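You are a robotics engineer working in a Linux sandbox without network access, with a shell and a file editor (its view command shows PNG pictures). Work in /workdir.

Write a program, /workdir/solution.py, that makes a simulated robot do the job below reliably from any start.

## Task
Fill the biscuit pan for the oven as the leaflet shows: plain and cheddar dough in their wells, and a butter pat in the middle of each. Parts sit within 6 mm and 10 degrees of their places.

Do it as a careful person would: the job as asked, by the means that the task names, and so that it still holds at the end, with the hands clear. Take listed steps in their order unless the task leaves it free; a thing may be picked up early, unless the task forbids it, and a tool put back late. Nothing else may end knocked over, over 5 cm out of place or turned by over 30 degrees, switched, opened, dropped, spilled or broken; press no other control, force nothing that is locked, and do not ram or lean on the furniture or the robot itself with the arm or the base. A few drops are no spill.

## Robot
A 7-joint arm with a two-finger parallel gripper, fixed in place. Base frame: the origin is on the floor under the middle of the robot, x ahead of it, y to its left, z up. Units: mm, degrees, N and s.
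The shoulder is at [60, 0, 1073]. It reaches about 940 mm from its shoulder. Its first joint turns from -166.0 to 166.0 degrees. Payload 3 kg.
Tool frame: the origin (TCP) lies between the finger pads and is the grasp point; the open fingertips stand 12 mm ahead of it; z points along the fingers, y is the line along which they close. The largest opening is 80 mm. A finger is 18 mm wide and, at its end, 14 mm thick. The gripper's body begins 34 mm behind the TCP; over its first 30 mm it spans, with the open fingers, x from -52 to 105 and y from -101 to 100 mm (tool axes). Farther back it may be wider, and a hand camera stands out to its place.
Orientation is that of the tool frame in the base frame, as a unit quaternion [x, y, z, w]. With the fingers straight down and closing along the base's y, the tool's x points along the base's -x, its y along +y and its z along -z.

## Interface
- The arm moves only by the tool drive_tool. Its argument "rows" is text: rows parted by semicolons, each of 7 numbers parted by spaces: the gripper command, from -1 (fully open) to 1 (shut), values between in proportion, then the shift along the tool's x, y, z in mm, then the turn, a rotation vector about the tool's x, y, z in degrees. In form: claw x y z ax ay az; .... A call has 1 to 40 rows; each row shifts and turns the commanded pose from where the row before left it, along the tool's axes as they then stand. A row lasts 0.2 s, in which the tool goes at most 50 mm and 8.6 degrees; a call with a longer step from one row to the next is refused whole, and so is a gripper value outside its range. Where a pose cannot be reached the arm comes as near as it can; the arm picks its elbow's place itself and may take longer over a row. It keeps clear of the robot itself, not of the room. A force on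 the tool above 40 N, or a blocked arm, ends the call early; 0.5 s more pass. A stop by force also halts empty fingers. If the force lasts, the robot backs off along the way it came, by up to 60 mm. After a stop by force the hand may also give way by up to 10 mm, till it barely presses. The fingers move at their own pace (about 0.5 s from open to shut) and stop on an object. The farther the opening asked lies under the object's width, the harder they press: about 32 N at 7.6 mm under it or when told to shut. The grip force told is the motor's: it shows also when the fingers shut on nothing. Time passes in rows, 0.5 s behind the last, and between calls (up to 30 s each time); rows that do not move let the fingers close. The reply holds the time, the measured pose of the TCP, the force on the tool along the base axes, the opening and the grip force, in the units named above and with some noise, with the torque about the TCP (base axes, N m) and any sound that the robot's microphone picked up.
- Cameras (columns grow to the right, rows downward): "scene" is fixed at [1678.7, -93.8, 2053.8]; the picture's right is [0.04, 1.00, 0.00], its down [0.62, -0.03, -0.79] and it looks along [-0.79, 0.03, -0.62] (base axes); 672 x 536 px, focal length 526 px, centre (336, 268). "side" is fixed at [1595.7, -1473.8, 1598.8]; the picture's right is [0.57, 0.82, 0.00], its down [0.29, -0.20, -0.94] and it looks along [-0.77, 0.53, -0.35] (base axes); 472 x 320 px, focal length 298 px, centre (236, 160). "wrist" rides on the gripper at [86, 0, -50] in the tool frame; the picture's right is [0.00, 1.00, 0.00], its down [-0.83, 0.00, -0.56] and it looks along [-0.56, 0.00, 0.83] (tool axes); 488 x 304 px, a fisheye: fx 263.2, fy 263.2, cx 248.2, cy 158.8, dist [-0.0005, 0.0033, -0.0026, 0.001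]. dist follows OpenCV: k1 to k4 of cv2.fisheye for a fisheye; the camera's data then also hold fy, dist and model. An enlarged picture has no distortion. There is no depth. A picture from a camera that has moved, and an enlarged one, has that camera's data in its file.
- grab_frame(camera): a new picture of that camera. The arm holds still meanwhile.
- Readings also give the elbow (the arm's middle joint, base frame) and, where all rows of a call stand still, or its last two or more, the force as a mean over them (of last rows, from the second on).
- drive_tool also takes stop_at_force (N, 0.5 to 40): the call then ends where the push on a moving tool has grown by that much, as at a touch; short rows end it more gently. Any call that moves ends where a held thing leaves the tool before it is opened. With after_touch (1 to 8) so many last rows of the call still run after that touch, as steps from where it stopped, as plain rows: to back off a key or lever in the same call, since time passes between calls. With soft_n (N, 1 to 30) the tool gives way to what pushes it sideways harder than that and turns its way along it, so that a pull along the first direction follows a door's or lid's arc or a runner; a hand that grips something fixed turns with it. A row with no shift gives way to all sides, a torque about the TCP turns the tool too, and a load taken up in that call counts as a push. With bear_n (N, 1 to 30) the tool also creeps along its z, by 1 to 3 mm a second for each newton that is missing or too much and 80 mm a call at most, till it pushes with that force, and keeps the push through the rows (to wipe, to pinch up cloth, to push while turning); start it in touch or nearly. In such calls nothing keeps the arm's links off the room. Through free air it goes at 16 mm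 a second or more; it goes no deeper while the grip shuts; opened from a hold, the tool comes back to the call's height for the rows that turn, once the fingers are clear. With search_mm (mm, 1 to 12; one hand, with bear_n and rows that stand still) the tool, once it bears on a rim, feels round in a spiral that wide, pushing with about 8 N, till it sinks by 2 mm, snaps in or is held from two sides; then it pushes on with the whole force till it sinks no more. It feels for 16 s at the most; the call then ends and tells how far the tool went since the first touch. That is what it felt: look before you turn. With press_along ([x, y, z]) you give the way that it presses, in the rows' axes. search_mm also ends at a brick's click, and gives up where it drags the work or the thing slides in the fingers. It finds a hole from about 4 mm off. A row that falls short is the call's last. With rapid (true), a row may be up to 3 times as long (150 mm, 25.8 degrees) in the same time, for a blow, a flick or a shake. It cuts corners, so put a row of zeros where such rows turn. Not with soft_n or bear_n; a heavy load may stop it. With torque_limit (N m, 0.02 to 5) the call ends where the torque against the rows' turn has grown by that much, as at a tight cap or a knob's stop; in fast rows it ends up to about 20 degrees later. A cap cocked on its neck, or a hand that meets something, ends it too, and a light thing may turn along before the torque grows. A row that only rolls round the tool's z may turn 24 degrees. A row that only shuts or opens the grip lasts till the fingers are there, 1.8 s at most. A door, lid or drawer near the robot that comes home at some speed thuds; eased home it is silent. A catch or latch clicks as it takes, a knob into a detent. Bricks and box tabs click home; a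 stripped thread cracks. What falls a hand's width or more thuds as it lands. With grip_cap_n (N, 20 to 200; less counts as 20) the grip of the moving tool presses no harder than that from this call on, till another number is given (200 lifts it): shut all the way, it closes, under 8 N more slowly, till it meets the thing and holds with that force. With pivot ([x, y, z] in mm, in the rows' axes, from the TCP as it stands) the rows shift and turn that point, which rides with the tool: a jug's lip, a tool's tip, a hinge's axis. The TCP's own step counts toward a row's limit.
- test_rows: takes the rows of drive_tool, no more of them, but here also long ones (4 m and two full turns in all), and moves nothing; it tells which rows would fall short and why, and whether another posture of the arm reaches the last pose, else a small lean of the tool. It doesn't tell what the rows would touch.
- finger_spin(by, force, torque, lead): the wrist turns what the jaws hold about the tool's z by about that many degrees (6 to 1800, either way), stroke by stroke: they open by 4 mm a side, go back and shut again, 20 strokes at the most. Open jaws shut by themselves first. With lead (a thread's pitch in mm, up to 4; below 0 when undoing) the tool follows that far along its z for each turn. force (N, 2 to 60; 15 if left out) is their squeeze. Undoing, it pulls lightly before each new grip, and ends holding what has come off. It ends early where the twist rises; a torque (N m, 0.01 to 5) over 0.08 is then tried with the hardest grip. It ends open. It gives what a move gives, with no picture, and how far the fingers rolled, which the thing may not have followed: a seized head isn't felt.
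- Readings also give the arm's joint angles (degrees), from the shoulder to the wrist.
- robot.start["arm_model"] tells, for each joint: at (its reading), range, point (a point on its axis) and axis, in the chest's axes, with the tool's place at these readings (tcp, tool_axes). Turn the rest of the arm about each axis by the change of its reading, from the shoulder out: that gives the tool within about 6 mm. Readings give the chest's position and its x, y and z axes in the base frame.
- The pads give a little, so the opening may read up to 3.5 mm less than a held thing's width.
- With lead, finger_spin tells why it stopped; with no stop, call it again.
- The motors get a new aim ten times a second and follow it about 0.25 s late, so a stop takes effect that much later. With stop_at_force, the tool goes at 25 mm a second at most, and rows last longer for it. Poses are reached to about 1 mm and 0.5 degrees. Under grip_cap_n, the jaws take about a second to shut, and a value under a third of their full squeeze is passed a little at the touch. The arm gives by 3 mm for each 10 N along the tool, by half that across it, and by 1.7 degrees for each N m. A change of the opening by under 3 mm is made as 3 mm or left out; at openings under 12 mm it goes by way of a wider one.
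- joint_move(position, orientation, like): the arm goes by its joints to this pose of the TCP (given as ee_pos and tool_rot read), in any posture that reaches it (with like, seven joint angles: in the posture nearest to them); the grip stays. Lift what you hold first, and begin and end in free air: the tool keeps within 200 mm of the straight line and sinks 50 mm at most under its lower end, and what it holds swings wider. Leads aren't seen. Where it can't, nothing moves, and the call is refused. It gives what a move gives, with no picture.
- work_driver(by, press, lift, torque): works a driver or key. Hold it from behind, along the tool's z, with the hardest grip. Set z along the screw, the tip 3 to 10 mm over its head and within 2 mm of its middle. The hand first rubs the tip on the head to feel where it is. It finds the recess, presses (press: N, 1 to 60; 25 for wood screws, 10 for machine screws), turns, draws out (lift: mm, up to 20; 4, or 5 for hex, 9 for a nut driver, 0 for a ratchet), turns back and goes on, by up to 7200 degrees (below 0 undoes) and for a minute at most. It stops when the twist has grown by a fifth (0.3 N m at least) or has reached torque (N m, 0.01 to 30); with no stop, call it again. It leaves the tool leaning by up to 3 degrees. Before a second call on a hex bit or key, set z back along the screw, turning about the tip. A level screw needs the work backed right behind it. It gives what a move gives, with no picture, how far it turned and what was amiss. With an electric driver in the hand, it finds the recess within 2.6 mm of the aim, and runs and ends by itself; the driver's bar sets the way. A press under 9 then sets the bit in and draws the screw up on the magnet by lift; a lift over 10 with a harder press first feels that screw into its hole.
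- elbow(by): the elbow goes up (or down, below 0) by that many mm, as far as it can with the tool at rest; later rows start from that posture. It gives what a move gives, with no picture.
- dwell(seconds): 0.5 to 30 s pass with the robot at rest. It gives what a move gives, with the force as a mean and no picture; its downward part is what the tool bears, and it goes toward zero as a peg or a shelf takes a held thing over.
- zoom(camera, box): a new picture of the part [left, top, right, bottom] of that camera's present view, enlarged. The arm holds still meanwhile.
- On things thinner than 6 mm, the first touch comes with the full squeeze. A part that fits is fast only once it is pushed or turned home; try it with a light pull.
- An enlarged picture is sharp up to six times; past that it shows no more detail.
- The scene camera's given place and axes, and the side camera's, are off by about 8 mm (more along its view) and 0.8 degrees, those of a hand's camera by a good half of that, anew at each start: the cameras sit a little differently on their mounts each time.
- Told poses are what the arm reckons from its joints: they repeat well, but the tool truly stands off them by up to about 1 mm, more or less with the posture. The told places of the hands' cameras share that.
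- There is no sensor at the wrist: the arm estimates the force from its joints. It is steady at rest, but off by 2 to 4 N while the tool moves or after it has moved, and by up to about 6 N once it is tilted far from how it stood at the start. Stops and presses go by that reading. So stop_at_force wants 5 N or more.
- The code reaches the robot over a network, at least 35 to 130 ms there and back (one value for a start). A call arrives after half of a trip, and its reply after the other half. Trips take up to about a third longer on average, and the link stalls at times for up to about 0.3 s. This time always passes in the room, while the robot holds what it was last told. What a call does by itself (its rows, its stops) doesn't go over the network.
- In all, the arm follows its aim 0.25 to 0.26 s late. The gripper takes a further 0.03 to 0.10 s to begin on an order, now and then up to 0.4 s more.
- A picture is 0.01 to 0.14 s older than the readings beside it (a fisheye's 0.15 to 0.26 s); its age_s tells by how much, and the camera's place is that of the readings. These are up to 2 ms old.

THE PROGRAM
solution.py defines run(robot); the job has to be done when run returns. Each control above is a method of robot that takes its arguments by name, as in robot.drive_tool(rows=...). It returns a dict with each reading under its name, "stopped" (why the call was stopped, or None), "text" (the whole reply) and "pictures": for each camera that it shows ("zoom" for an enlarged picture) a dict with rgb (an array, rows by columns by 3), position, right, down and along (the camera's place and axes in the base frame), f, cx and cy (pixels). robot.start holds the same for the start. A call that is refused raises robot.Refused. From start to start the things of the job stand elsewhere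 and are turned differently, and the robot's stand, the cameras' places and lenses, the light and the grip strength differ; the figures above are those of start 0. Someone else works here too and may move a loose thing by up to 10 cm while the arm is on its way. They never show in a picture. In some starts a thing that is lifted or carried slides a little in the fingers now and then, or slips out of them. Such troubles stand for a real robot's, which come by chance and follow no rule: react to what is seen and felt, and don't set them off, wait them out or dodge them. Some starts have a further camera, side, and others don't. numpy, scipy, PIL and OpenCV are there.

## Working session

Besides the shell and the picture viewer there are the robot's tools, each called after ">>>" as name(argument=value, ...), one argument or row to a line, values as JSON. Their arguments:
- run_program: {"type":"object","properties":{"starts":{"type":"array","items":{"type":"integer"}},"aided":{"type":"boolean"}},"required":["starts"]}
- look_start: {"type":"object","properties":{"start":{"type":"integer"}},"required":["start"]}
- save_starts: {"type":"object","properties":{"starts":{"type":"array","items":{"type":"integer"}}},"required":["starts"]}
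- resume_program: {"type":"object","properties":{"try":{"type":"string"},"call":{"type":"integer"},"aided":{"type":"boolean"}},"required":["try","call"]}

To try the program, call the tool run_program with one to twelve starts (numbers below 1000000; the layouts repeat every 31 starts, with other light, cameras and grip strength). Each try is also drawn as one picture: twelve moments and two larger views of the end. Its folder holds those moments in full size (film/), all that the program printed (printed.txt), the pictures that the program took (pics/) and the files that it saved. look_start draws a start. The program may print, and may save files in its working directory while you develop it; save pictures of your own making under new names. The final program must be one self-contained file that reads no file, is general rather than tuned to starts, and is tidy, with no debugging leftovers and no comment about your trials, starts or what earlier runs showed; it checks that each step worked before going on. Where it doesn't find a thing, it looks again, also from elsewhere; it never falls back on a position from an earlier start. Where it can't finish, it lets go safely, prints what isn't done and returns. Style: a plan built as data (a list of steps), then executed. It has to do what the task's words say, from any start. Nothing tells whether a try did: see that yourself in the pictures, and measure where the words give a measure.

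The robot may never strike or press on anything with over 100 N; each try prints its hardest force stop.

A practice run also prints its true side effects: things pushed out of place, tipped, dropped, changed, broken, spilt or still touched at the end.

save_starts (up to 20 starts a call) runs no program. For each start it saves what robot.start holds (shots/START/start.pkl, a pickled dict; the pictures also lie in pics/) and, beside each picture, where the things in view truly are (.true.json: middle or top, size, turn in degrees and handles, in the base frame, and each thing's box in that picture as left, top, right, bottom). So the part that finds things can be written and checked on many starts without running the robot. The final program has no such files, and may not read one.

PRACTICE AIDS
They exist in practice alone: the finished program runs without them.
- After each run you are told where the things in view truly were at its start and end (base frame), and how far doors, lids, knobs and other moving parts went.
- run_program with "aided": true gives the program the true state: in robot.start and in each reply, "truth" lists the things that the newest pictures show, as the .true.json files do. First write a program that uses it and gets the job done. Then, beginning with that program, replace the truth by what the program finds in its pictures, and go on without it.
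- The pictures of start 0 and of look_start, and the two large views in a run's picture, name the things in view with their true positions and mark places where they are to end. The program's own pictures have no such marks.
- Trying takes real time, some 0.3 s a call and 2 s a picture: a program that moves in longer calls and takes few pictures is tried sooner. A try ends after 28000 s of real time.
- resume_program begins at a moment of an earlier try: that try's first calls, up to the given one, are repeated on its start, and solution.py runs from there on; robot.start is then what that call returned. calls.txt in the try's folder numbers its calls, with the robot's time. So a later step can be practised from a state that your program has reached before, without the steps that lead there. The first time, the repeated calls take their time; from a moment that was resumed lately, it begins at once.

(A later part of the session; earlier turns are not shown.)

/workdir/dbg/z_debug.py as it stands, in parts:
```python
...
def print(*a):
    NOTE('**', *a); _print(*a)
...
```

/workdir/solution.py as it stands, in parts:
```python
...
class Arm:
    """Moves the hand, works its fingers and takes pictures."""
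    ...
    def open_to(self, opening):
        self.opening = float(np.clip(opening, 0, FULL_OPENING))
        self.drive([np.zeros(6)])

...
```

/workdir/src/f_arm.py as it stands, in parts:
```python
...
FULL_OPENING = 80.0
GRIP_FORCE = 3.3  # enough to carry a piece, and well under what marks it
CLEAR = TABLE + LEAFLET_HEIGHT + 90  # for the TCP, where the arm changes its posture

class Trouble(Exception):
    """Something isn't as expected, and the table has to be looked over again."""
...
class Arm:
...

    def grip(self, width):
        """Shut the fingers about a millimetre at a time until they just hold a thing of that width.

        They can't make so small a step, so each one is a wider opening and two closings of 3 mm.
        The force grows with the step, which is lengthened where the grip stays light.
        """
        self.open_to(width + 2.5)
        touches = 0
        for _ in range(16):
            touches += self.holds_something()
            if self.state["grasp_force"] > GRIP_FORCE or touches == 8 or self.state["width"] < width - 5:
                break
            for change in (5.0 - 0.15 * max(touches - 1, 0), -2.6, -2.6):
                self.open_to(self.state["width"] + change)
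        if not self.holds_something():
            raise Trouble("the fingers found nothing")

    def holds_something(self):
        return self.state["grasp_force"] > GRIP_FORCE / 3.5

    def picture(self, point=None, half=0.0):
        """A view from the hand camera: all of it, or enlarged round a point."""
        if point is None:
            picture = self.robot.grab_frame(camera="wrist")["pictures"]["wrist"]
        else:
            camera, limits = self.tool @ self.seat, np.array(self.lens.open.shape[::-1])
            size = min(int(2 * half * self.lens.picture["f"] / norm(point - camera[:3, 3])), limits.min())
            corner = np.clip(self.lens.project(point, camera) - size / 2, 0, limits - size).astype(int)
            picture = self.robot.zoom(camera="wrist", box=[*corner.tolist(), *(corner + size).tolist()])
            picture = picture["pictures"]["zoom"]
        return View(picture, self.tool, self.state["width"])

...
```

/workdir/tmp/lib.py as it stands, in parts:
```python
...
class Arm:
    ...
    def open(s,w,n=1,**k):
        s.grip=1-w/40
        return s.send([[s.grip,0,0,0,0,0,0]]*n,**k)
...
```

>>> resume_program(
  try="030_start163",
  call=43,
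  aided=true,
)

```text
start 163: the program ran to its end; ended at 108 s after 29 calls; force stops 1, the hardest at 1281 N; side effects: bp round5 broken; picture: runs/031_start163/film.png
truly, at the start (base frame, mm): cast iron biscuit pan middle [420.0, 355.0, 748.0], turned 0.0 degrees; plain dough round middle [587.0, 287.0, 762.0], turned -38.0 degrees; butter pat middle [247.0, 295.0, 746.0], turned -49.0 degrees; plain dough round middle [680.0, 341.0, 762.0], turned -131.0 degrees; butter pat middle [212.0, 410.0, 753.0], turned 6.0 degrees; cheddar dough round middle [683.0, 199.0, 762.0], turned -100.0 degrees; butter pat middle [265.0, 442.0, 753.0], turned 4.0 degrees; plain dough round middle [457.0, 141.0, 754.0], turned 143.0 degrees; butter pat middle [207.0, 464.0, 753.0], turned 8.0 degrees; cheddar dough round middle [595.0, 525.0, 759.0], turned 155.0 degrees; butter pat middle [274.0, 491.0, 753.0], turned 100.0 degrees; plain dough round middle [596.0, 384.0, 762.0], turned 69.0 degrees; butter pat middle [201.0, 517.0, 753.0], turned 9.0 degrees; cheddar dough round middle [684.0, 441.0, 762.0], turned -50.0 degrees; butter pat middle [254.0, 550.0, 753.0], turned 2.0 degrees; butter slab middle [234.0, 466.0, 743.0], turned 6.0 degrees
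truly, at the end (base frame, mm): cast iron biscuit pan middle [420.0, 355.0, 748.0], turned 0.0 degrees; plain dough round middle [587.0, 287.0, 762.0], turned -38.0 degrees; butter pat middle [247.0, 295.0, 746.0], turned -49.0 degrees; plain dough round middle [680.0, 341.0, 762.0], turned -131.0 degrees; butter pat middle [212.0, 410.0, 753.0], turned 6.0 degrees; cheddar dough round middle [683.0, 199.0, 762.0], turned -100.0 degrees; butter pat middle [265.0, 442.0, 753.0], turned 4.0 degrees; plain dough round middle [457.0, 141.0, 754.0], turned 143.0 degrees; butter pat middle [207.0, 464.0, 753.0], turned 8.0 degrees; cheddar dough round middle [595.0, 525.0, 759.0], turned 155.0 degrees; butter pat middle [274.0, 491.0, 753.0], turned 100.0 degrees; plain dough round middle [-10550.0, -8050.0, -59986.0], turned 69.0 degrees; butter pat middle [201.0, 517.0, 753.0], turned 9.0 degrees; cheddar dough round middle [684.0, 441.0, 762.0], turned -50.0 degrees; butter pat middle [254.0, 550.0, 753.0], turned 2.0 degrees; pastry board middle [638.0, 342.0, 744.0], turned -1.0 degrees
ask 56.50 (-9.40) -> w 56.0 F 0.1 dt 1.6 force [0.5, -0.5, 1.0] 
ask 61.00 (+5.00) -> w 61.0 F 0.0 dt 1.1 force [0.4, -0.4, 1.1] 
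ask 58.40 (-2.60) -> w 58.0 F 0.0 dt 1.3 force [0.4, -0.4, 1.0] 
ask 55.40 (-2.60) -> w 54.9 F 0.1 dt 0.8 force [0.6, -0.3, 1.2] 
ask 59.90 (+5.00) -> w 60.0 F 0.0 dt 1.0 force [0.5, -0.3, 1.1] 
ask 57.40 (-2.60) -> w 57.0 F 0.1 dt 1.3 force [0.4, -0.4, 1.0] 
ask 54.40 (-2.60) -> w 54.0 F 0.5 dt 1.3 force [0.5, -0.3, 1.2] 
ask 59.00 (+5.00) -> w 59.1 F 0.0 dt 0.9 force [0.4, -0.5, 1.1] 
ask 56.50 (-2.60) -> w 56.0 F 0.0 dt 0.8 force [0.3, -0.4, 1.1] 
ask 53.40 (-2.60) -> w 53.8 F 1.8 dt 1.3 force [0.3, -0.3, 1.2] 
ask 58.80 (+5.00) -> w 58.7 F 0.1 dt 0.8 force [0.3, -0.3, 1.2] 
ask 56.10 (-2.60) -> w 55.9 F 0.0 dt 1.2 force [0.4, -0.5, 1.3] 
ask 53.30 (-2.60) -> w 53.8 F 3.0 dt 1.4 force [0.2, -0.4, 1.1] 
ask 58.65 (+4.85) -> w 58.7 F 0.0 dt 0.8 force [0.5, -0.4, 1.2] 
ask 56.10 (-2.60) -> w 55.9 F 0.0 dt 0.8 force [0.4, -0.3, 1.3] 
ask 53.30 (-2.60) -> w 53.8 F 2.8 dt 1.3 force [0.5, -0.4, 1.2] 
ask 58.50 (+4.70) -> w 58.7 F 0.0 dt 0.9 force [0.3, -0.5, 1.1] 
ask 56.10 (-2.60) -> w 55.9 F 0.0 dt 1.3 force [0.3, -0.3, 1.0] 
ask 53.30 (-2.60) -> w 53.8 F 2.1 dt 1.3 force [0.3, -0.3, 1.2] 
ask 58.35 (+4.55) -> w 58.7 F 0.1 dt 1.0 force [0.4, -0.3, 1.2] 
ask 56.10 (-2.60) -> w 55.9 F 0.0 dt 0.8 force [0.5, -0.4, 1.2] 
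ask 53.30 (-2.60) -> w 53.8 F 3.0 dt 1.3 force [0.4, -0.4, 1.3] 
ask 58.20 (+4.40) -> w 57.8 F 0.1 dt 1.0 force [0.3, -0.3, 1.1] 
ask 55.20 (-2.60) -> w 54.7 F 0.0 dt 1.2 force [0.3, -0.5, 1.2] 
ask 52.10 (-2.60) -> w 50.7 F 0.2 dt 1.2 force [0.1, 2.1, -2.8] stopped in row 1: the force on the tool passed its limit at 1281 N (the readings are from after the stop); the commanded pose is now the measured one
ask 55.10 (+4.40) -> w 54.0 F 0.0 dt 0.8 force [0.7, 1.5, 0.2] 
ask 51.40 (-2.60) -> w 50.9 F 0.0 dt 1.3 force [0.4, 1.5, 0.3] 
ask 48.30 (-2.60) -> w 48.1 F 0.0 dt 1.3 force [0.5, 1.4, 0.2] 
the fingers found nothing
t: 107.5
ee_pos: [632.9, 397.2, 836.9]
tool_rot: [0.998, 0.0, 0.05, -0.031]
force: [0.5, 1.4, 0.2]
mean force: [0.52, 1.41, 0.2]
torque: [-0.08, -0.09, 0.18]
width: 48.1
grasp_force: 0.0
joint angles: [32.7, 40.1, 2.2, 97.7, -2.9, 35.5, -143.3]
elbow: [282.9, 147.0, 1261.1]
joints allow a turn about the tool's z of: [290.0, -90.0]
chest position: [0.0, -0.1, 1073.0]
chest axes: [[1.0, 0.0, 0.0], [0.0, 1.0, 0.0], [0.0, 0.0, 1.0]]
stops so far: 1, the hardest at 1281 N
```

```bash
cd /workdir && free -m; cat /sys/fs/cgroup/memory.max /sys/fs/cgroup/memory.events 2>/dev/null; cat > dbg/t_quant.py <<'EOF'

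def run(robot):
    arm = Arm(robot)
    out = []
    def go(d):
        w = arm.state['width']; arm.open_to(w + d); out.append(f"{d:+.2f}:{arm.state['width']-w:+.1f}")
    arm.open_to(65); out.append(f"abs65:{arm.state['width']}")
    arm.open_to(56.5); out.append(f"abs56.5:{arm.state['width']}")
    for up, dn in zip(np.arange(4.2, 6.0, 0.1), np.arange(-2.0, -3.8, -0.1)):
        go(up); go(dn); go(dn)
    print(' '.join(out)); out.clear()
    for _ in range(12):
        go(5); go(-2.6); go(-2.6)
    print(' '.join(out), arm.state['width']); out.clear()
    for a in (65, 60, 65.3, 60.3, 65.6, 59.7, 34, 29, 34.5, 25.5):
        arm.open_to(a); out.append(f"{a}:{arm.state['width']}")
    print(' '.join(out))
EOF
cat src/*.py dbg/t_quant.py > solution.py
```

```text
               total        used        free      shared  buff/cache   available
Mem:            3984         354        3636          13         222        3630
Swap:              0           0           0
```

>>> run_program(
  starts=[163],
  aided=true,
)

```text
start 163: the program ran to its end; ended at 104 s after 102 calls; force stops 0; side effects: none; picture: runs/032_start163/film.png
truly, at the start (base frame, mm): cast iron biscuit pan middle [420.0, 355.0, 748.0], turned 0.0 degrees; plain dough round middle [587.0, 287.0, 762.0], turned -38.0 degrees; butter pat middle [247.0, 295.0, 746.0], turned -49.0 degrees; plain dough round middle [680.0, 341.0, 762.0], turned -131.0 degrees; butter pat middle [212.0, 410.0, 753.0], turned 6.0 degrees; cheddar dough round middle [683.0, 199.0, 762.0], turned -100.0 degrees; butter pat middle [265.0, 442.0, 753.0], turned 4.0 degrees; plain dough round middle [457.0, 141.0, 754.0], turned 143.0 degrees; butter pat middle [207.0, 464.0,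 753.0], turned 8.0 degrees; cheddar dough round middle [595.0, 525.0, 759.0], turned 155.0 degrees; butter pat middle [274.0, 491.0, 753.0], turned 100.0 degrees; plain dough round middle [596.0, 384.0, 762.0], turned 69.0 degrees; butter pat middle [201.0, 517.0, 753.0], turned 9.0 degrees; cheddar dough round middle [684.0, 441.0, 762.0], turned -50.0 degrees; butter pat middle [254.0, 550.0, 753.0], turned 2.0 degrees; butter slab middle [234.0, 466.0, 743.0], turned 6.0 degrees
truly, at the end (base frame, mm): cast iron biscuit pan middle [420.0, 355.0, 748.0], turned 0.0 degrees; plain dough round middle [587.0, 287.0, 762.0], turned -38.0 degrees; butter pat middle [247.0, 295.0, 746.0], turned -49.0 degrees; plain dough round middle [680.0, 341.0, 762.0], turned -131.0 degrees; butter pat middle [212.0, 410.0, 753.0], turned 6.0 degrees; cheddar dough round middle [683.0, 199.0, 762.0], turned -100.0 degrees; butter pat middle [265.0, 442.0, 753.0], turned 4.0 degrees; plain dough round middle [457.0, 141.0, 754.0], turned 143.0 degrees; butter pat middle [207.0, 464.0, 753.0], turned 8.0 degrees; cheddar dough round middle [595.0, 525.0, 759.0], turned 155.0 degrees; butter pat middle [274.0, 491.0, 753.0], turned 100.0 degrees; plain dough round middle [596.0, 384.0, 762.0], turned 69.0 degrees; butter pat middle [201.0, 517.0, 753.0], turned 9.0 degrees; cheddar dough round middle [684.0, 441.0, 762.0], turned -50.0 degrees; butter pat middle [254.0, 550.0, 753.0], turned 2.0 degrees; butter slab middle [234.0, 466.0, 743.0], turned 6.0 degrees
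abs65:65.9 abs56.5:56.0 +4.20:+4.0 -2.00:-3.0 -2.00:-3.0 +4.30:+4.0 -2.10:-3.1 -2.10:-2.8 +4.40:+3.9 -2.20:-3.0 -2.20:-3.0 +4.50:+4.0 -2.30:-3.1 -2.30:-2.8 +4.60:+4.9 -2.40:-3.0 -2.40:-3.1 +4.70:+5.2 -2.50:-3.1 -2.50:-3.0 +4.80:+4.9 -2.60:-2.8 -2.60:-3.1 +4.90:+5.0 -2.70:-3.1 -2.70:-2.8 +5.00:+4.9 -2.80:-3.0 -2.80:-3.1 +5.10:+5.2 -2.90:-3.1 -2.90:-3.0 +5.20:+4.9 -3.00:-2.8 -3.00:-3.1 +5.30:+5.0 -3.10:-3.1 -3.10:-2.8 +5.40:+5.9 -3.20:-3.1 -3.20:-2.8 +5.50:+5.9 -3.30:-3.1 -3.30:-2.8 +5.60:+5.9 -3.40:-3.1 -3.40:-2.8 +5.70:+5.9 -3.50:-4.0 -3.50:-4.0 +5.80:+6.1 -3.60:-4.0 -3.60:-4.2 +5.90:+6.1 -3.70:-4.0 -3.70:-4.0
+5.00:+5.0 -2.60:-3.1 -2.60:-2.8 +5.00:+4.9 -2.60:-3.0 -2.60:-3.1 +5.00:+5.1 -2.60:-3.0 -2.60:-3.0 +5.00:+4.9 -2.60:-2.8 -2.60:-3.1 +5.00:+5.0 -2.60:-3.1 -2.60:-2.8 +5.00:+4.9 -2.60:-3.0 -2.60:-3.1 +5.00:+5.2 -2.60:-3.1 -2.60:-3.0 +5.00:+4.9 -2.60:-2.8 -2.60:-3.1 +5.00:+5.0 -2.60:-3.1 -2.60:-2.8 +5.00:+4.9 -2.60:-3.0 -2.60:-3.1 +5.00:+5.2 -2.60:-3.1 -2.60:-3.0 +5.00:+4.9 -2.60:-2.8 -2.60:-3.1 22.0
65:64.8 60:59.7 65.3:65.7 60.3:60.6 65.6:65.7 59.7:59.7 34:34.4 29:29.3 34.5:34.4 25.5:27.4
```

```bash
cd /workdir && cat tmp/ed.py && python3 - <<'EOF'
import sys; sys.path.insert(0,'tmp')
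s=open('src/f_arm.py').read()
a=s.index('    def grip(self, width):'); b=s.index('    def picture(self')
s=s[:a]+'''    def grip(self, width):
        """Shut the fingers a millimetre at a time until they just hold a thing of that width.

        They move by whole millimetres and by three at least, so each step is five out and twice three in.
        A longer step would crush the dough.
        """
        self.open_to(width + 2.5)
        touches = 0
        for _ in range(16):
            last = self.state["width"]
            touches += self.holds_something()
            if self.state["grasp_force"] > GRIP_FORCE or touches == 4 or last < width - 5:
                break
            self.open_to(last + 5)
            for _ in range(2):
                if self.state["width"] > last + 1.5:
                    self.open_to(self.state["width"] - 2.6)
        if not self.holds_something():
            raise Trouble("the fingers found nothing")

    def holds_something(self):
        return self.state["grasp_force"] > HOLD_FORCE

'''+s[b:]
s=s.replace("GRIP_FORCE = 3.3  # enough to carry a piece, and well under what marks it\n","GRIP_FORCE = 2.6  # enough to carry a piece, and well under what marks it\nHOLD_FORCE = 0.9  # more than empty fingers show\n")
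open('src/f_arm.py','w').write(s)
EOF
cat src/b_view.py src/e_scene.py; cat tmp/y1.py; cat tmp/dev.py
```

```text
def sub(f,a,b):
    f='/workdir/'+f; s=open(f).read(); assert s.count(a)==1,(f,a,s.count(a)); open(f,'w').write(s.replace(a,b))
def block(f,start,end,new):
    f='/workdir/'+f; s=open(f).read(); i=s.index(start); j=s.index(end,i); open(f,'w').write(s[:i]+new+s[j:])
# ---------------------------------------------------------------- pictures

# What the hand hides from its camera, as boxes in the tool frame: (low corner, high corner).
# A finger's y is counted from its pad.
FINGER = [((-9.3, 0, -6), (9.3, 14.5, 12)), ((-10.5, 4, -15), (10.5, 21, -6)),
          ((-10.5, 8, -36), (10.5, 27, -15))]
BODY = [((-20, -101, -112), (20, 101, -34)), ((-52, -18, -84), (-20, 18, -45)),
        ((70, -22, -84), (111, 22, -47)), ((-45, -45, -160), (45, 45, -108))]
# From the logarithms of red, green and blue to lightness, redness and paleness.
COLOUR = np.array([[0.5, 1.0, -0.15], [0.5, -1.2, -1.15], [0.0, 0.2, 1.0]], np.float32)
# Mean and spread of each material's colours, in the light and in shade, counted from that of the table top.
TINTS = {"plain": [((0.46, -0.111, 0.11), (0.25, 0.02, 0.09)), ((0.05, -0.115, 0.18), (0.2, 0.02, 0.08))],
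         "cheddar": [((0.31, 0.045, -0.55), (0.22, 0.055, 0.22)), ((-0.03, 0.025, -0.98), (0.18, 0.07, 0.28)),
                     ((-0.25, 0.11, -1.45), (0.25, 0.08, 0.35))],
         "butter": [((0.41, -0.192, -0.26), (0.3, 0.025, 0.14)), ((0.1, -0.245, -0.48), (0.18, 0.025, 0.11))],
         "wood": [((0.2, -0.022, 0.02), (0.22, 0.022, 0.075)), ((-0.18, 0.0, -0.05), (0.26, 0.027, 0.12)),
                  ((-0.25, 0.015, -0.33), (0.17, 0.025, 0.15)), ((-0.6, -0.005, -0.65), (0.2, 0.03, 0.2))]}
OTHER_TINTS = 0.5  # density of all other colours, on the scale of those above


def corners(box):
    return np.array(list(product(*zip(*box))), float)


class View:
    """A picture with its camera; `camera` has x to the right, y down and z along the view."""

    def __init__(self, picture, tool=None, opening=0.0):
        self.picture = picture
        self.told = np.eye(4)
        self.told[:3] = np.column_stack([picture[k] for k in ("right", "down", "along", "position")])
        self.camera = self.told
        self.tool, self.opening = tool, opening
        self.rgb = cv2.GaussianBlur(picture["rgb"].astype(np.float32), (0, 0), 0.7)
        self.colour = np.log(self.rgb + 6) @ COLOUR
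        self.open = np.ones(self.rgb.shape[:2], np.uint8)
        self.materials = {}

    def correct(self, mount):
        """Take the camera's true seat on the hand into account, and mask out the fingers."""
        self.camera = self.told @ mount
        self.open[:] = 1
        for box, side in product(FINGER, (-1, 1)):
            points = (corners(box) + [0, self.opening / 2, 0]) * [1, side, 1]
            self.blank(self.open, apply(self.tool, points), 3.0)
        return self

    def blank(self, image, points, margin):
        """Clear the part of an image that a body with these corners covers."""
        outward = points - points.mean(0)
        pixels = self.project(points + margin * outward / norm(outward)[:, None])
        cv2.fillConvexPoly(image, cv2.convexHull(np.clip(pixels, -5000, 5000).astype(np.int32)), 0)

    def classify(self, wood):
        """Work out for each pixel how likely it shows each material."""
        colour = cv2.GaussianBlur(self.colour, (0, 0), max(0.6, self.picture["f"] / 350)) - wood
        glaring = self.rgb[..., 0] > 246  # such pixels are redder than they show

        def density(mean, spread):
            off = (colour - np.float32(mean)) / np.float32(spread)
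            off[glaring & (off[..., 1] < 0), 1] /= 4
            return np.exp(-0.5 * np.einsum("...i,...i", off, off)) / np.float32(16 * np.prod(spread))

        densities = {name: sum(density(*tint) for tint in tints) for name, tints in TINTS.items()}
        total = sum(densities.values()) + OTHER_TINTS
        self.materials = {name: (value / total).astype(np.float32) for name, value in densities.items()}
        return self

    @property
    def eye(self):
        return self.camera[:3, 3]

    def project(self, points, camera=None):
        camera = self.camera if camera is None else camera
        local = (np.asarray(points, float) - camera[:3, 3]) @ camera[:3, :3]
        across, depth = local[..., :2], local[..., 2:]
        if self.picture.get("model") == "fisheye":
            radius = norm(across)[..., None] + 1e-9
            angle = np.minimum(np.arctan2(radius, depth), 1.4)
            bend = np.polyval([*self.picture["dist"][::-1], 1], angle ** 2)
            flat = across * angle * bend / radius
        else:
            flat = across / np.maximum(depth, 1e-3)
        return flat * self.picture["f"] + [self.picture["cx"] - 0.5, self.picture["cy"] - 0.5]

    def sample(self, image, pixels, blank=np.nan):
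        """The image's values at these pixels; blank outside it and behind the fingers."""
        grid = np.clip(pixels, -9999, 9999).astype(np.float32).reshape(len(pixels), -1, 2)
        values = cv2.remap(image, grid, None, cv2.INTER_LINEAR, borderMode=cv2.BORDER_REPLICATE)
        values[cv2.remap(self.open, grid, None, cv2.INTER_NEAREST) == 0] = blank
        return values.reshape(pixels.shape[:-1] + image.shape[2:])

    def at(self, points, image=None):
        return self.sample(self.colour if image is None else image, self.project(points))

    def pixels_per_mm(self, point):
        return self.picture["f"] / norm(point - self.eye)


def grid(middle, half, step, height):
    """Points of a level square, rows along y and columns along x."""
    ticks = np.arange(-half, half + step / 2, step)
    x, y = np.meshgrid(middle[0] + ticks, middle[1] + ticks)
    return np.dstack([x, y, np.full_like(x, height)])


def ring(inner, outer):
    """A filter kernel that averages over a ring (radii in cells)."""
    ticks = np.arange(-int(outer), int(outer) + 1)
    radius = np.hypot(*np.meshgrid(ticks, ticks))
    inside = ((radius >= inner) & (radius <= outer)).astype(np.float32)
    return inside / inside.sum()


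def average(image, kernel, least=0.5):
    """Filter an image with gaps; blank where less than that share of the kernel is filled."""
    share = cv2.filter2D(np.isfinite(image).astype(np.float32), -1, kernel, borderType=0)
    total = cv2.filter2D(np.nan_to_num(image).astype(np.float32), -1, kernel, borderType=0)
    return np.where(share >= least, total / np.maximum(share, 1e-6), np.nan)


def mean_of(stack, least=1):
    """The mean along the first axis, where at least so many values are there."""
    count = np.isfinite(stack).sum(0)
    return np.where(count >= least, np.nansum(stack, 0) / np.maximum(count, 1), np.nan)


def peaks(score, spacing, least):
    """Cells of the local maxima, best first."""
    score = np.nan_to_num(score, nan=-9.0)
    found = np.argwhere((score == ndimage.maximum_filter(score, spacing)) & (score >= least))
    return sorted(map(tuple, found), key=lambda cell: -score[cell])


# ---------------------------------------------------------------- what lies on the table


@dataclass(frozen=True)
class Step:
    """Put a piece of this kind into that well."""
    kind: str
    well: int

    def __str__(self):
        return f"{self.kind} for well {self.well}"


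@dataclass(eq=False)
class Piece:
    kind: str
    pose: np.ndarray
    views: list = field(default_factory=list)  # the views that show it where it lies now

    @property
    def shape(self):
        return SHAPES[self.kind]

    @property
    def middle(self):
        return self.pose[:3, 3]

    def hull(self):
        return apply(self.pose, self.shape.hull())

    def distance(self, points):
        return self.shape.distance(apply(inverse(self.pose), points))


def layers(views, points, material, within=480):
    """For each view, how likely it shows a material at these points; blank where it is too far."""
    return np.array([np.where(norm(points - view.eye) < within, view.at(points, view.materials[material]), np.nan)
                     for view in views])


def tint(views, kind, where):
    """The share of a piece's top that has the colour of its kind; blank where no view shows it."""
    return mean_of(layers(views, apply(where, SHAPES[kind].face()), kind).ravel(), 16)


def showing(views, kind, where):
    """The nearest of the views that have that place in sight."""
    views = [view for view in views if np.isfinite(tint([view], kind, where))]
    return sorted(views, key=lambda view: -view.pixels_per_mm(where[:3, 3]))[:5]


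def wood_colour(views, pan):
    """The colour of the table round the pan, by which the light's cast is taken out."""
    points = apply(pan, np.vstack([circle(radius, 0, 90)[0] for radius in (120, 128)]))
    return np.nanmedian(np.vstack([view.at(points) for view in views]), 0)


class Scene:
    """What the pictures have shown: the pan, the leaflet, the food and any other clutter."""

    def __init__(self):
        self.pan = self.leaflet = self.clutter = None
        self.pieces = []
        self.vacant = {ROUND: [], PAT: []}  # flat spots from which a piece has been taken

    # ---- places in the pan

    def in_pan(self, where):
        return apart(where, self.pan) < PAN_RADIUS + 10

    def occupant(self, shape, well):
        """The piece of that shape in or over the well, if any."""
        middle = self.pan @ pose(WELLS[well])
        return next((piece for piece in self.pieces if piece.shape is shape and apart(piece.pose, middle) < 20), None)

    def seat(self, step):
        """Where the step's piece belongs: a pat lies midway between the middles of its well and its dough."""
        seat = self.pan @ pose(WELLS[step.well] + [0, 0, PAN_FLOOR + ROUND.height / 2])
        if SHAPES[step.kind] is PAT:
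            dough = self.occupant(ROUND, step.well)
            offset = (dough.middle - seat[:3, 3]) / 2 if dough else np.zeros(3)
            seat = shifted(seat, [*offset[:2], (ROUND.height + PAT.height) / 2])
        return seat

    def is_done(self, step):
        piece = self.occupant(SHAPES[step.kind], step.well)
        if piece is None or piece.kind != step.kind:
            return False
        miss = inverse(self.seat(step)) @ piece.pose
        square = piece.shape is ROUND or abs(wrap(bearing(miss[:, 0]), 90)) < 6.5
        return norm(miss[:2, 3]) < (5 if piece.shape is ROUND else 3.8) and abs(miss[2, 3]) < 3.5 \
            and tilt_of(miss) < 7 and square

    # ---- room for the hand

    def food_clearance(self, points, ignore):
        """Distance from the points to the nearest other piece, as far as that is near."""
        nearest = np.full(points.shape[:-1], np.inf)
        for piece in self.pieces:
            if piece is not ignore:
                near = norm(points - piece.middle) < piece.shape.width
                nearest[near] = np.minimum(nearest[near], piece.distance(points[near]))
        return nearest

    def pan_clearance(self, points):
        return PAN.distance(apply(inverse(self.pan), points))

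    def leaflet_clearance(self, points):
        if self.leaflet is None:
            return np.full(points.shape[:-1], np.inf)
        return LEAFLET.distance(apply(inverse(self.leaflet), points))

    def cluttered(self, points):
        """How likely the points lie inside something that is neither food nor the pan."""
        origin, steps, cells = self.clutter
        return ndimage.map_coordinates(cells, np.moveaxis((points - origin) / steps, -1, 0)[::-1], order=1)

    def strangers(self, view, points):
        """How much food shows at these points that is none of the known pieces."""
        food = sum(view.materials[kind] for kind in SHAPES)
        for piece in self.pieces:
            view.blank(food, piece.hull(), 4.0)
        return mean_of(view.at(points, food))

    # ---- measuring pieces

    def hiding(self, subject):
        """A test for which points the other things hide from a view."""
        def hidden(view, points):
            way = view.eye - points
            rays = points + np.array([2, 4, 7, 11, 16, 22, 30, 40, 52])[:, None, None] * way / norm(way)[:, None]
            covered = self.food_clearance(rays, subject) < 0.3
            return (covered if subject is None else covered | (self.pan_clearance(rays) < 0)).any(0)
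        return hidden

    def floors(self, where):
        """Heights on which a piece may rest at that place."""
        if self.in_pan(where):
            return TABLE + np.array([PAN_FLOOR, PAN_HEIGHT, PAN_FLOOR + ROUND.height])
        return TABLE + np.array([0, BOARD])

    def measure(self, piece, start, views):
        """Fit the piece to the views, lying flat or, where that fits clearly better, tilted.

        Returns its pose and the support.
        """
        kind, shape, hidden = piece.kind, piece.shape, self.hiding(piece)
        floors = [floor for floor in self.floors(start) if abs(floor - shape.bottom(start)) < 15]

        def resting(floor, tilt=(0, 0, 0)):
            where = pose(start[:3, 3], tilt) @ pose(turn=[0, 0, bearing(start[:, 0])])
            return shifted(where, [0, 0, floor - shape.bottom(where)])

        def refined(where, freedom, reach, floor=None):
            return fit(shape, where, views, [5, 5, *freedom, shape.spin], (reach, 2.5, 1.5), hidden, floor=floor)

        flat = best_of(result for where in map(resting, floors)
                       for result in (refined(where, [FIXED] * 3, 6),
                                      refined(slide(kind, where, views, 12)[0], [FIXED] * 3, 3)))
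        floors, pin = (floors, None) if self.in_pan(start) else ([TABLE], TABLE)
        guesses = sorted((slide(kind, resting(floor, 16 * way), views, 12)
                          for way in direction(np.arange(0, 360, 45.0)) for floor in floors), key=lambda pair: -pair[1])
        tilted = best_of([refined(start, [4, 10, 10], 3, pin), refined(start, [4, 10, 10], 6, pin),
                          *(refined(guess, [4, 10, 10], 3, pin) for guess, _ in guesses[:3])])
        return flat if flat[1] > tilted[1] - (0.12 if tilt_of(tilted[0]) < 6 else 0.04) else tilted

    def confirm(self, piece, views, least, least_tint):
        """Bring a piece up to date with new views; tells whether they show it about where it was."""
        views = showing(views, piece.kind, piece.pose)
        if not views:
            return False
        where, share = self.measure(piece, piece.pose, views)
        if not (share > least and tint(views, piece.kind, where) > least_tint):
            return False
        if piece.views and apart(where, piece.pose) < 4:
            views = showing(views + piece.views, piece.kind, where)
            where = self.measure(piece, where, views)[0]
        piece.pose, piece.views = where, views
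        return True

    def candidates(self, kind, views):
        """Places that have the colour and size of that kind, best first."""
        shape = SHAPES[kind]
        step, middle = 2.5, apply(self.pan, [60, -40, 0])
        inner, outer = (ring(4, 9), ring(13, 16)) if shape is ROUND else (ring(0, 3.6), ring(8, 10))
        tops = TABLE + shape.height + np.array([-2, 6, 17, 31])
        scores = []
        for top in tops:
            points = grid(middle, 460, step, top)
            share = mean_of(layers(views, points, kind), 2)
            score = average(share, inner, 0.7) - 0.6 * np.nan_to_num(average(share, outer))
            score[self.leaflet_clearance(points) < 5] = 0
            if top > tops[1]:
                score[norm(points - self.pan[:3, 3]) > PAN_RADIUS + 40] = 0
            scores.append(np.nan_to_num(score))
        for cell in peaks(np.max(scores, 0), 9, 0.3)[:16]:
            top = tops[np.argmax([score[cell] for score in scores])]
            yield np.array([*points[cell][:2], top - shape.height / 2])

    def discover(self, kind, views, wanted):
        """Add so many of the pieces of that kind that the views show and that aren't known yet."""
        shape, found = SHAPES[kind], {}
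        for middle in self.candidates(kind, views):
            piece = Piece(kind, pose(middle), showing(views, kind, pose(middle)))
            if not piece.views or any(other.shape is shape and norm(other.middle - middle) < 0.7 * shape.width
                                      for other in [*self.pieces, *found]):
                continue
            if shape is PAT:
                tries = [fit(PAT, pose(middle, [0, 0, turn]), piece.views, [4, 4, 3, 2, 2, 15], (4, 2.5, 1.5))
                         for turn in (0, 30, 60)]
                piece.pose = best_of(tries)[0]
            piece.pose, share = self.measure(piece, piece.pose, piece.views)
            score = (share + slide(kind, piece.pose, piece.views, 0)[1]) / 2
            if score > 0.4 and tint(piece.views, kind, piece.pose) > 0.3:
                found[piece] = score
        self.pieces += sorted(found, key=found.get, reverse=True)[:wanted]

    # ---- looking over the whole table

    def find_leaflet(self, views):
        """Find the leaflet by its lower edge, which crosses the table beyond the handle."""
        step, half = 3.0, LEAFLET_WIDTH / 2
        points = grid(apply(self.pan, [300, -50, 0]), 480, step, TABLE)
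        paper = np.nan_to_num(1 - np.fmax.reduce(layers(views, points, "wood", 700)), nan=0.5)
        probes = [(x, y, np.sign(x)) for x in (-16, -5, 5, 16) for y in np.linspace(-half, half, 43)]
        probes += [(x, side * (half + y), -2 * np.sign(y))
                   for x in (3, 8, 13) for side in (-1, 1) for y in (-24, -14, -5, 5, 14, 24)]
        probes, weights = np.array(probes) * [1, 1, 0], np.array(probes)[:, 2]
        shifts = np.array(list(product(np.arange(220, 380, 4), np.arange(-240, 120, 6), [0])))
        best, self.leaflet = 0.2, None
        for turn in np.arange(-12, 12.1, 1.5):
            cells = (apply(self.pan, apply(pose(turn=[0, 0, turn]), probes) + shifts[:, None]) - points[0, 0]) / step
            scores = ndimage.map_coordinates(paper, [cells[..., 1], cells[..., 0]], order=1) @ weights
            scores *= 2 / abs(weights).sum()
            if scores.max() > best:
                best, self.leaflet = scores.max(), self.pan @ pose(shifts[scores.argmax()], [0, 0, turn])
        if self.leaflet is not None:
            self.leaflet = fit(LEAFLET, self.leaflet, views, [10, 10, FIXED, FIXED, FIXED, 3], (12, 8, 5, 3, 2))[0]

    def map_clutter(self, views):
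        """Keep the low cells through which no view sees bare wood, other than food and the pan."""
        steps = np.array([4.0, 4.0, 8.0])
        points = np.array([grid(apply(self.pan, [60, -40, 0]), 440, steps[0], TABLE + 2 + steps[2] * level)
                           for level in range(6)])
        wood = np.fmax.reduce(layers(views, points.reshape(-1, *points.shape[2:]), "wood")).reshape(points.shape[:-1])
        cells = np.nan_to_num(1 - wood, nan=0.3)
        cells[(self.food_clearance(points, None) < 6) | (self.pan_clearance(points * [1, 1, 0] + [0, 0, TABLE]) < 8)] = 0
        self.clutter = (points[0, 0, 0], steps, cells)

    def update(self, pan, views, wanted):
        """Take in a fresh set of views; tells whether they show all the pieces wanted."""
        for piece in self.pieces:
            if self.in_pan(piece.pose) and norm(pan - self.pan).max() > 3:
                piece.pose, piece.views = pan @ inverse(self.pan) @ piece.pose, []
        self.pan = pan
        self.find_leaflet(views)
        self.pieces = [piece for piece in self.pieces if self.confirm(piece, views, 0.5, 0.5)]
        for kind, number in wanted.items():
            missing = number - sum(piece.kind == kind for piece in self.pieces)
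            if missing > 0:
                self.discover(kind, views, missing)
        self.map_clutter(views)
        return len(self.pieces) == sum(wanted.values())


exec(open('/workdir/tmp/dev.py').read())
from multiprocessing import Pool
def surveys(f):
    L=load(f)
    if 'extra' not in L[0]: return [[l for l in L if l['tag'][0]=='v']]
    out=[];cur=[]
    for l in L:
        if l['tag']=='survey': cur.append(l)
        elif cur: out.append(cur); cur=[]
    if cur: out.append(cur)
    return out
def truth_of(G):
    T={}
    for l in G:
        for t in l['truth'] or []:
            T[(t['name'],tuple(t['centre']))]=t
    return list(T.values())
def one(f):
    out=[]
    SS=surveys(f)
    for G in ([SS[0],SS[-1]] if len(SS)>1 and 'all' in sys.argv else SS[:1]):
        G=G[:12] if 'extra' in G[0] else G
        T=truth_of(G); V=[l['view'] for l in G]
        if not T: continue
        t0=time.time()
        W,M,sup=calibrate(V,true_pan(T)); wood=wood_colour(V,W); V=[v.classify(wood) for v in V]
        S=Scene(); S.update(W,V,Counter(s.kind for s in PLAN)); bad=[]
        for p in S.pieces:
            TT=[t for t in T if kind_of(t)==p.kind]; t=min(TT,key=lambda t:norm(p.middle-t['centre'])); e=p.middle-t['centre']
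            if norm(e)>3 or abs(tilt_of(p.pose)-t['tilt'])>5: bad.append(f"{p.kind[0]}{e.round(0)} {tilt_of(p.pose):.0f}/{t['tilt']}")
        for t in T:
            if kind_of(t) and not any(norm(p.middle-t['centre'])<12 for p in S.pieces) and not any('MISS' in b and str(apply(inverse(W),t['centre']).round(-1)) in b for b in bad):
                w=pose(t['centre']); vs=showing(V,kind_of(t),w)
                bad.append(f"MISS {kind_of(t)} {apply(inverse(W),t['centre']).round(-1)} tilt {t['tilt']} views {len(vs)} tint {tint(vs,kind_of(t),w) if vs else 0:.2f} cand {[round(norm(c-t['centre'])) for c in S.candidates(kind_of(t),V) if norm(c-t['centre'])<30]}")
        lf=[t for t in T if t['name']=='leaflet']; le=None
        if lf and S.leaflet is not None:
            tl=pose([*lf[0]['centre'][:2],TABLE],[0,0,lf[0]['yaw']+90])@pose([-96.5,0,0]); d=inverse(tl)@S.leaflet; le=(d[:2,3].round(),round(bearing(d[:,0]),1))
        out.append(f"{f.split('/')[-2]} n{len(S.pieces)} ntilt{sum(t['tilt']>5 for t in T if kind_of(t))} {time.time()-t0:.0f}s leaf {le} {bad}")
    return '\n'.join(out)
F=[f for a in sys.argv[1:] if a!='all' for f in sorted(glob.glob(f'/workdir/runs/{a}*/log.pkl'))]
with Pool(2) as P:
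    for r in P.imap(one,F): print(r,flush=True)
import glob,pickle,json,sys,time,os
import warnings; warnings.filterwarnings('ignore')
exec(''.join(open(f).read() for f in sorted(glob.glob('/workdir/src/*.py'))))
np.set_printoptions(precision=2,suppress=True,linewidth=170)
def tool_of(pos,rot):
    T=np.eye(4); T[:3,:3]=Rotation.from_quat(rot).as_matrix(); T[:3,3]=pos; return T
def true_pan(T):
    p=[t for t in T if 'pan' in t['name']][0]
    return pose([*p['centre'][:2],TABLE],[0,0,p['yaw']+90])@pose([-44.5,0,0])
def load(f):
    L=pickle.load(open(f,'rb'))
    for l in L:
        l['view']=View(l['cam'],tool_of(l['pos'],l['rot']),l['width'])
    return L
LOGS=sorted(glob.glob('/workdir/runs/01[456]_*/log.pkl'))
def shot(i):
    s=pickle.load(open(f'/workdir/shots/{i}/start.pkl','rb'))
    return s,json.load(open(f'/workdir/shots/{i}/pics/000_scene.true.json'))['things']
def kind_of(t): return 'plain' if 'plain' in t['name'] else 'cheddar' if 'cheddar' in t['name'] else 'butter' if t['name']=='butter pat' else None
def inview(v,c,m=12):
    u=v.project(c); h,w=v.open.shape
    return m<u[0]<w-m and m<u[1]<h-m and v.open[int(u[1]),int(u[0])]
def calibrated(f):
    L=load(f); P=true_pan(L[0]['truth']); V=[l['view'] for l in L if l['tag'][0]=='v']
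    W,M,sup=calibrate(V,P)
    for l in L:
        if l['tag']=='close': l['view'].correct(M)
    return L,V,W,M
def load2(f):
    L=load(f if f.endswith('.pkl') else f'/workdir/runs/{f}/log.pkl')
    for l in L:
        x=l['extra']; v=l['view']
        v.correct(x['mount'] if x.get('mount') is not None else np.eye(4))
        if x.get('wood') is not None: v.classify(x['wood'])
    return L
def scene_of(l):
    S=Scene(); S.pan=l['extra']['pan']; S.pieces=[Piece(k,p) for k,p in l['extra']['pieces']]
    i=l['extra']['subject']; return S,(None if i is None else S.pieces[i])
def draw(v,items,scale=1):
    im=cv2.resize(v.picture['rgb'][...,::-1].copy(),None,fx=scale,fy=scale,interpolation=cv2.INTER_CUBIC)
    for shape,where,col in items:
        pts=shape.edges(apply(inverse(where),v.eye))[0]
        for u in v.project(apply(where,pts)): cv2.circle(im,tuple(np.round((u+.5)*scale*16-8).astype(int).tolist()),16,col,-1,cv2.LINE_AA,4)
    return im
def sheet(ims,cols,f='/workdir/tmp/a.png'):
    h=max(i.shape[0] for i in ims); w=max(i.shape[1] for i in ims)
    ims=[cv2.copyMakeBorder(i,0,h-i.shape[0],0,w-i.shape[1],0) for i in ims]; ims+=[ims[0]*0]*(-len(ims)%cols)
    cv2.imwrite(f,np.vstack([np.hstack(ims[k:k+cols]) for k in range(0,len(ims),cols)]))
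```

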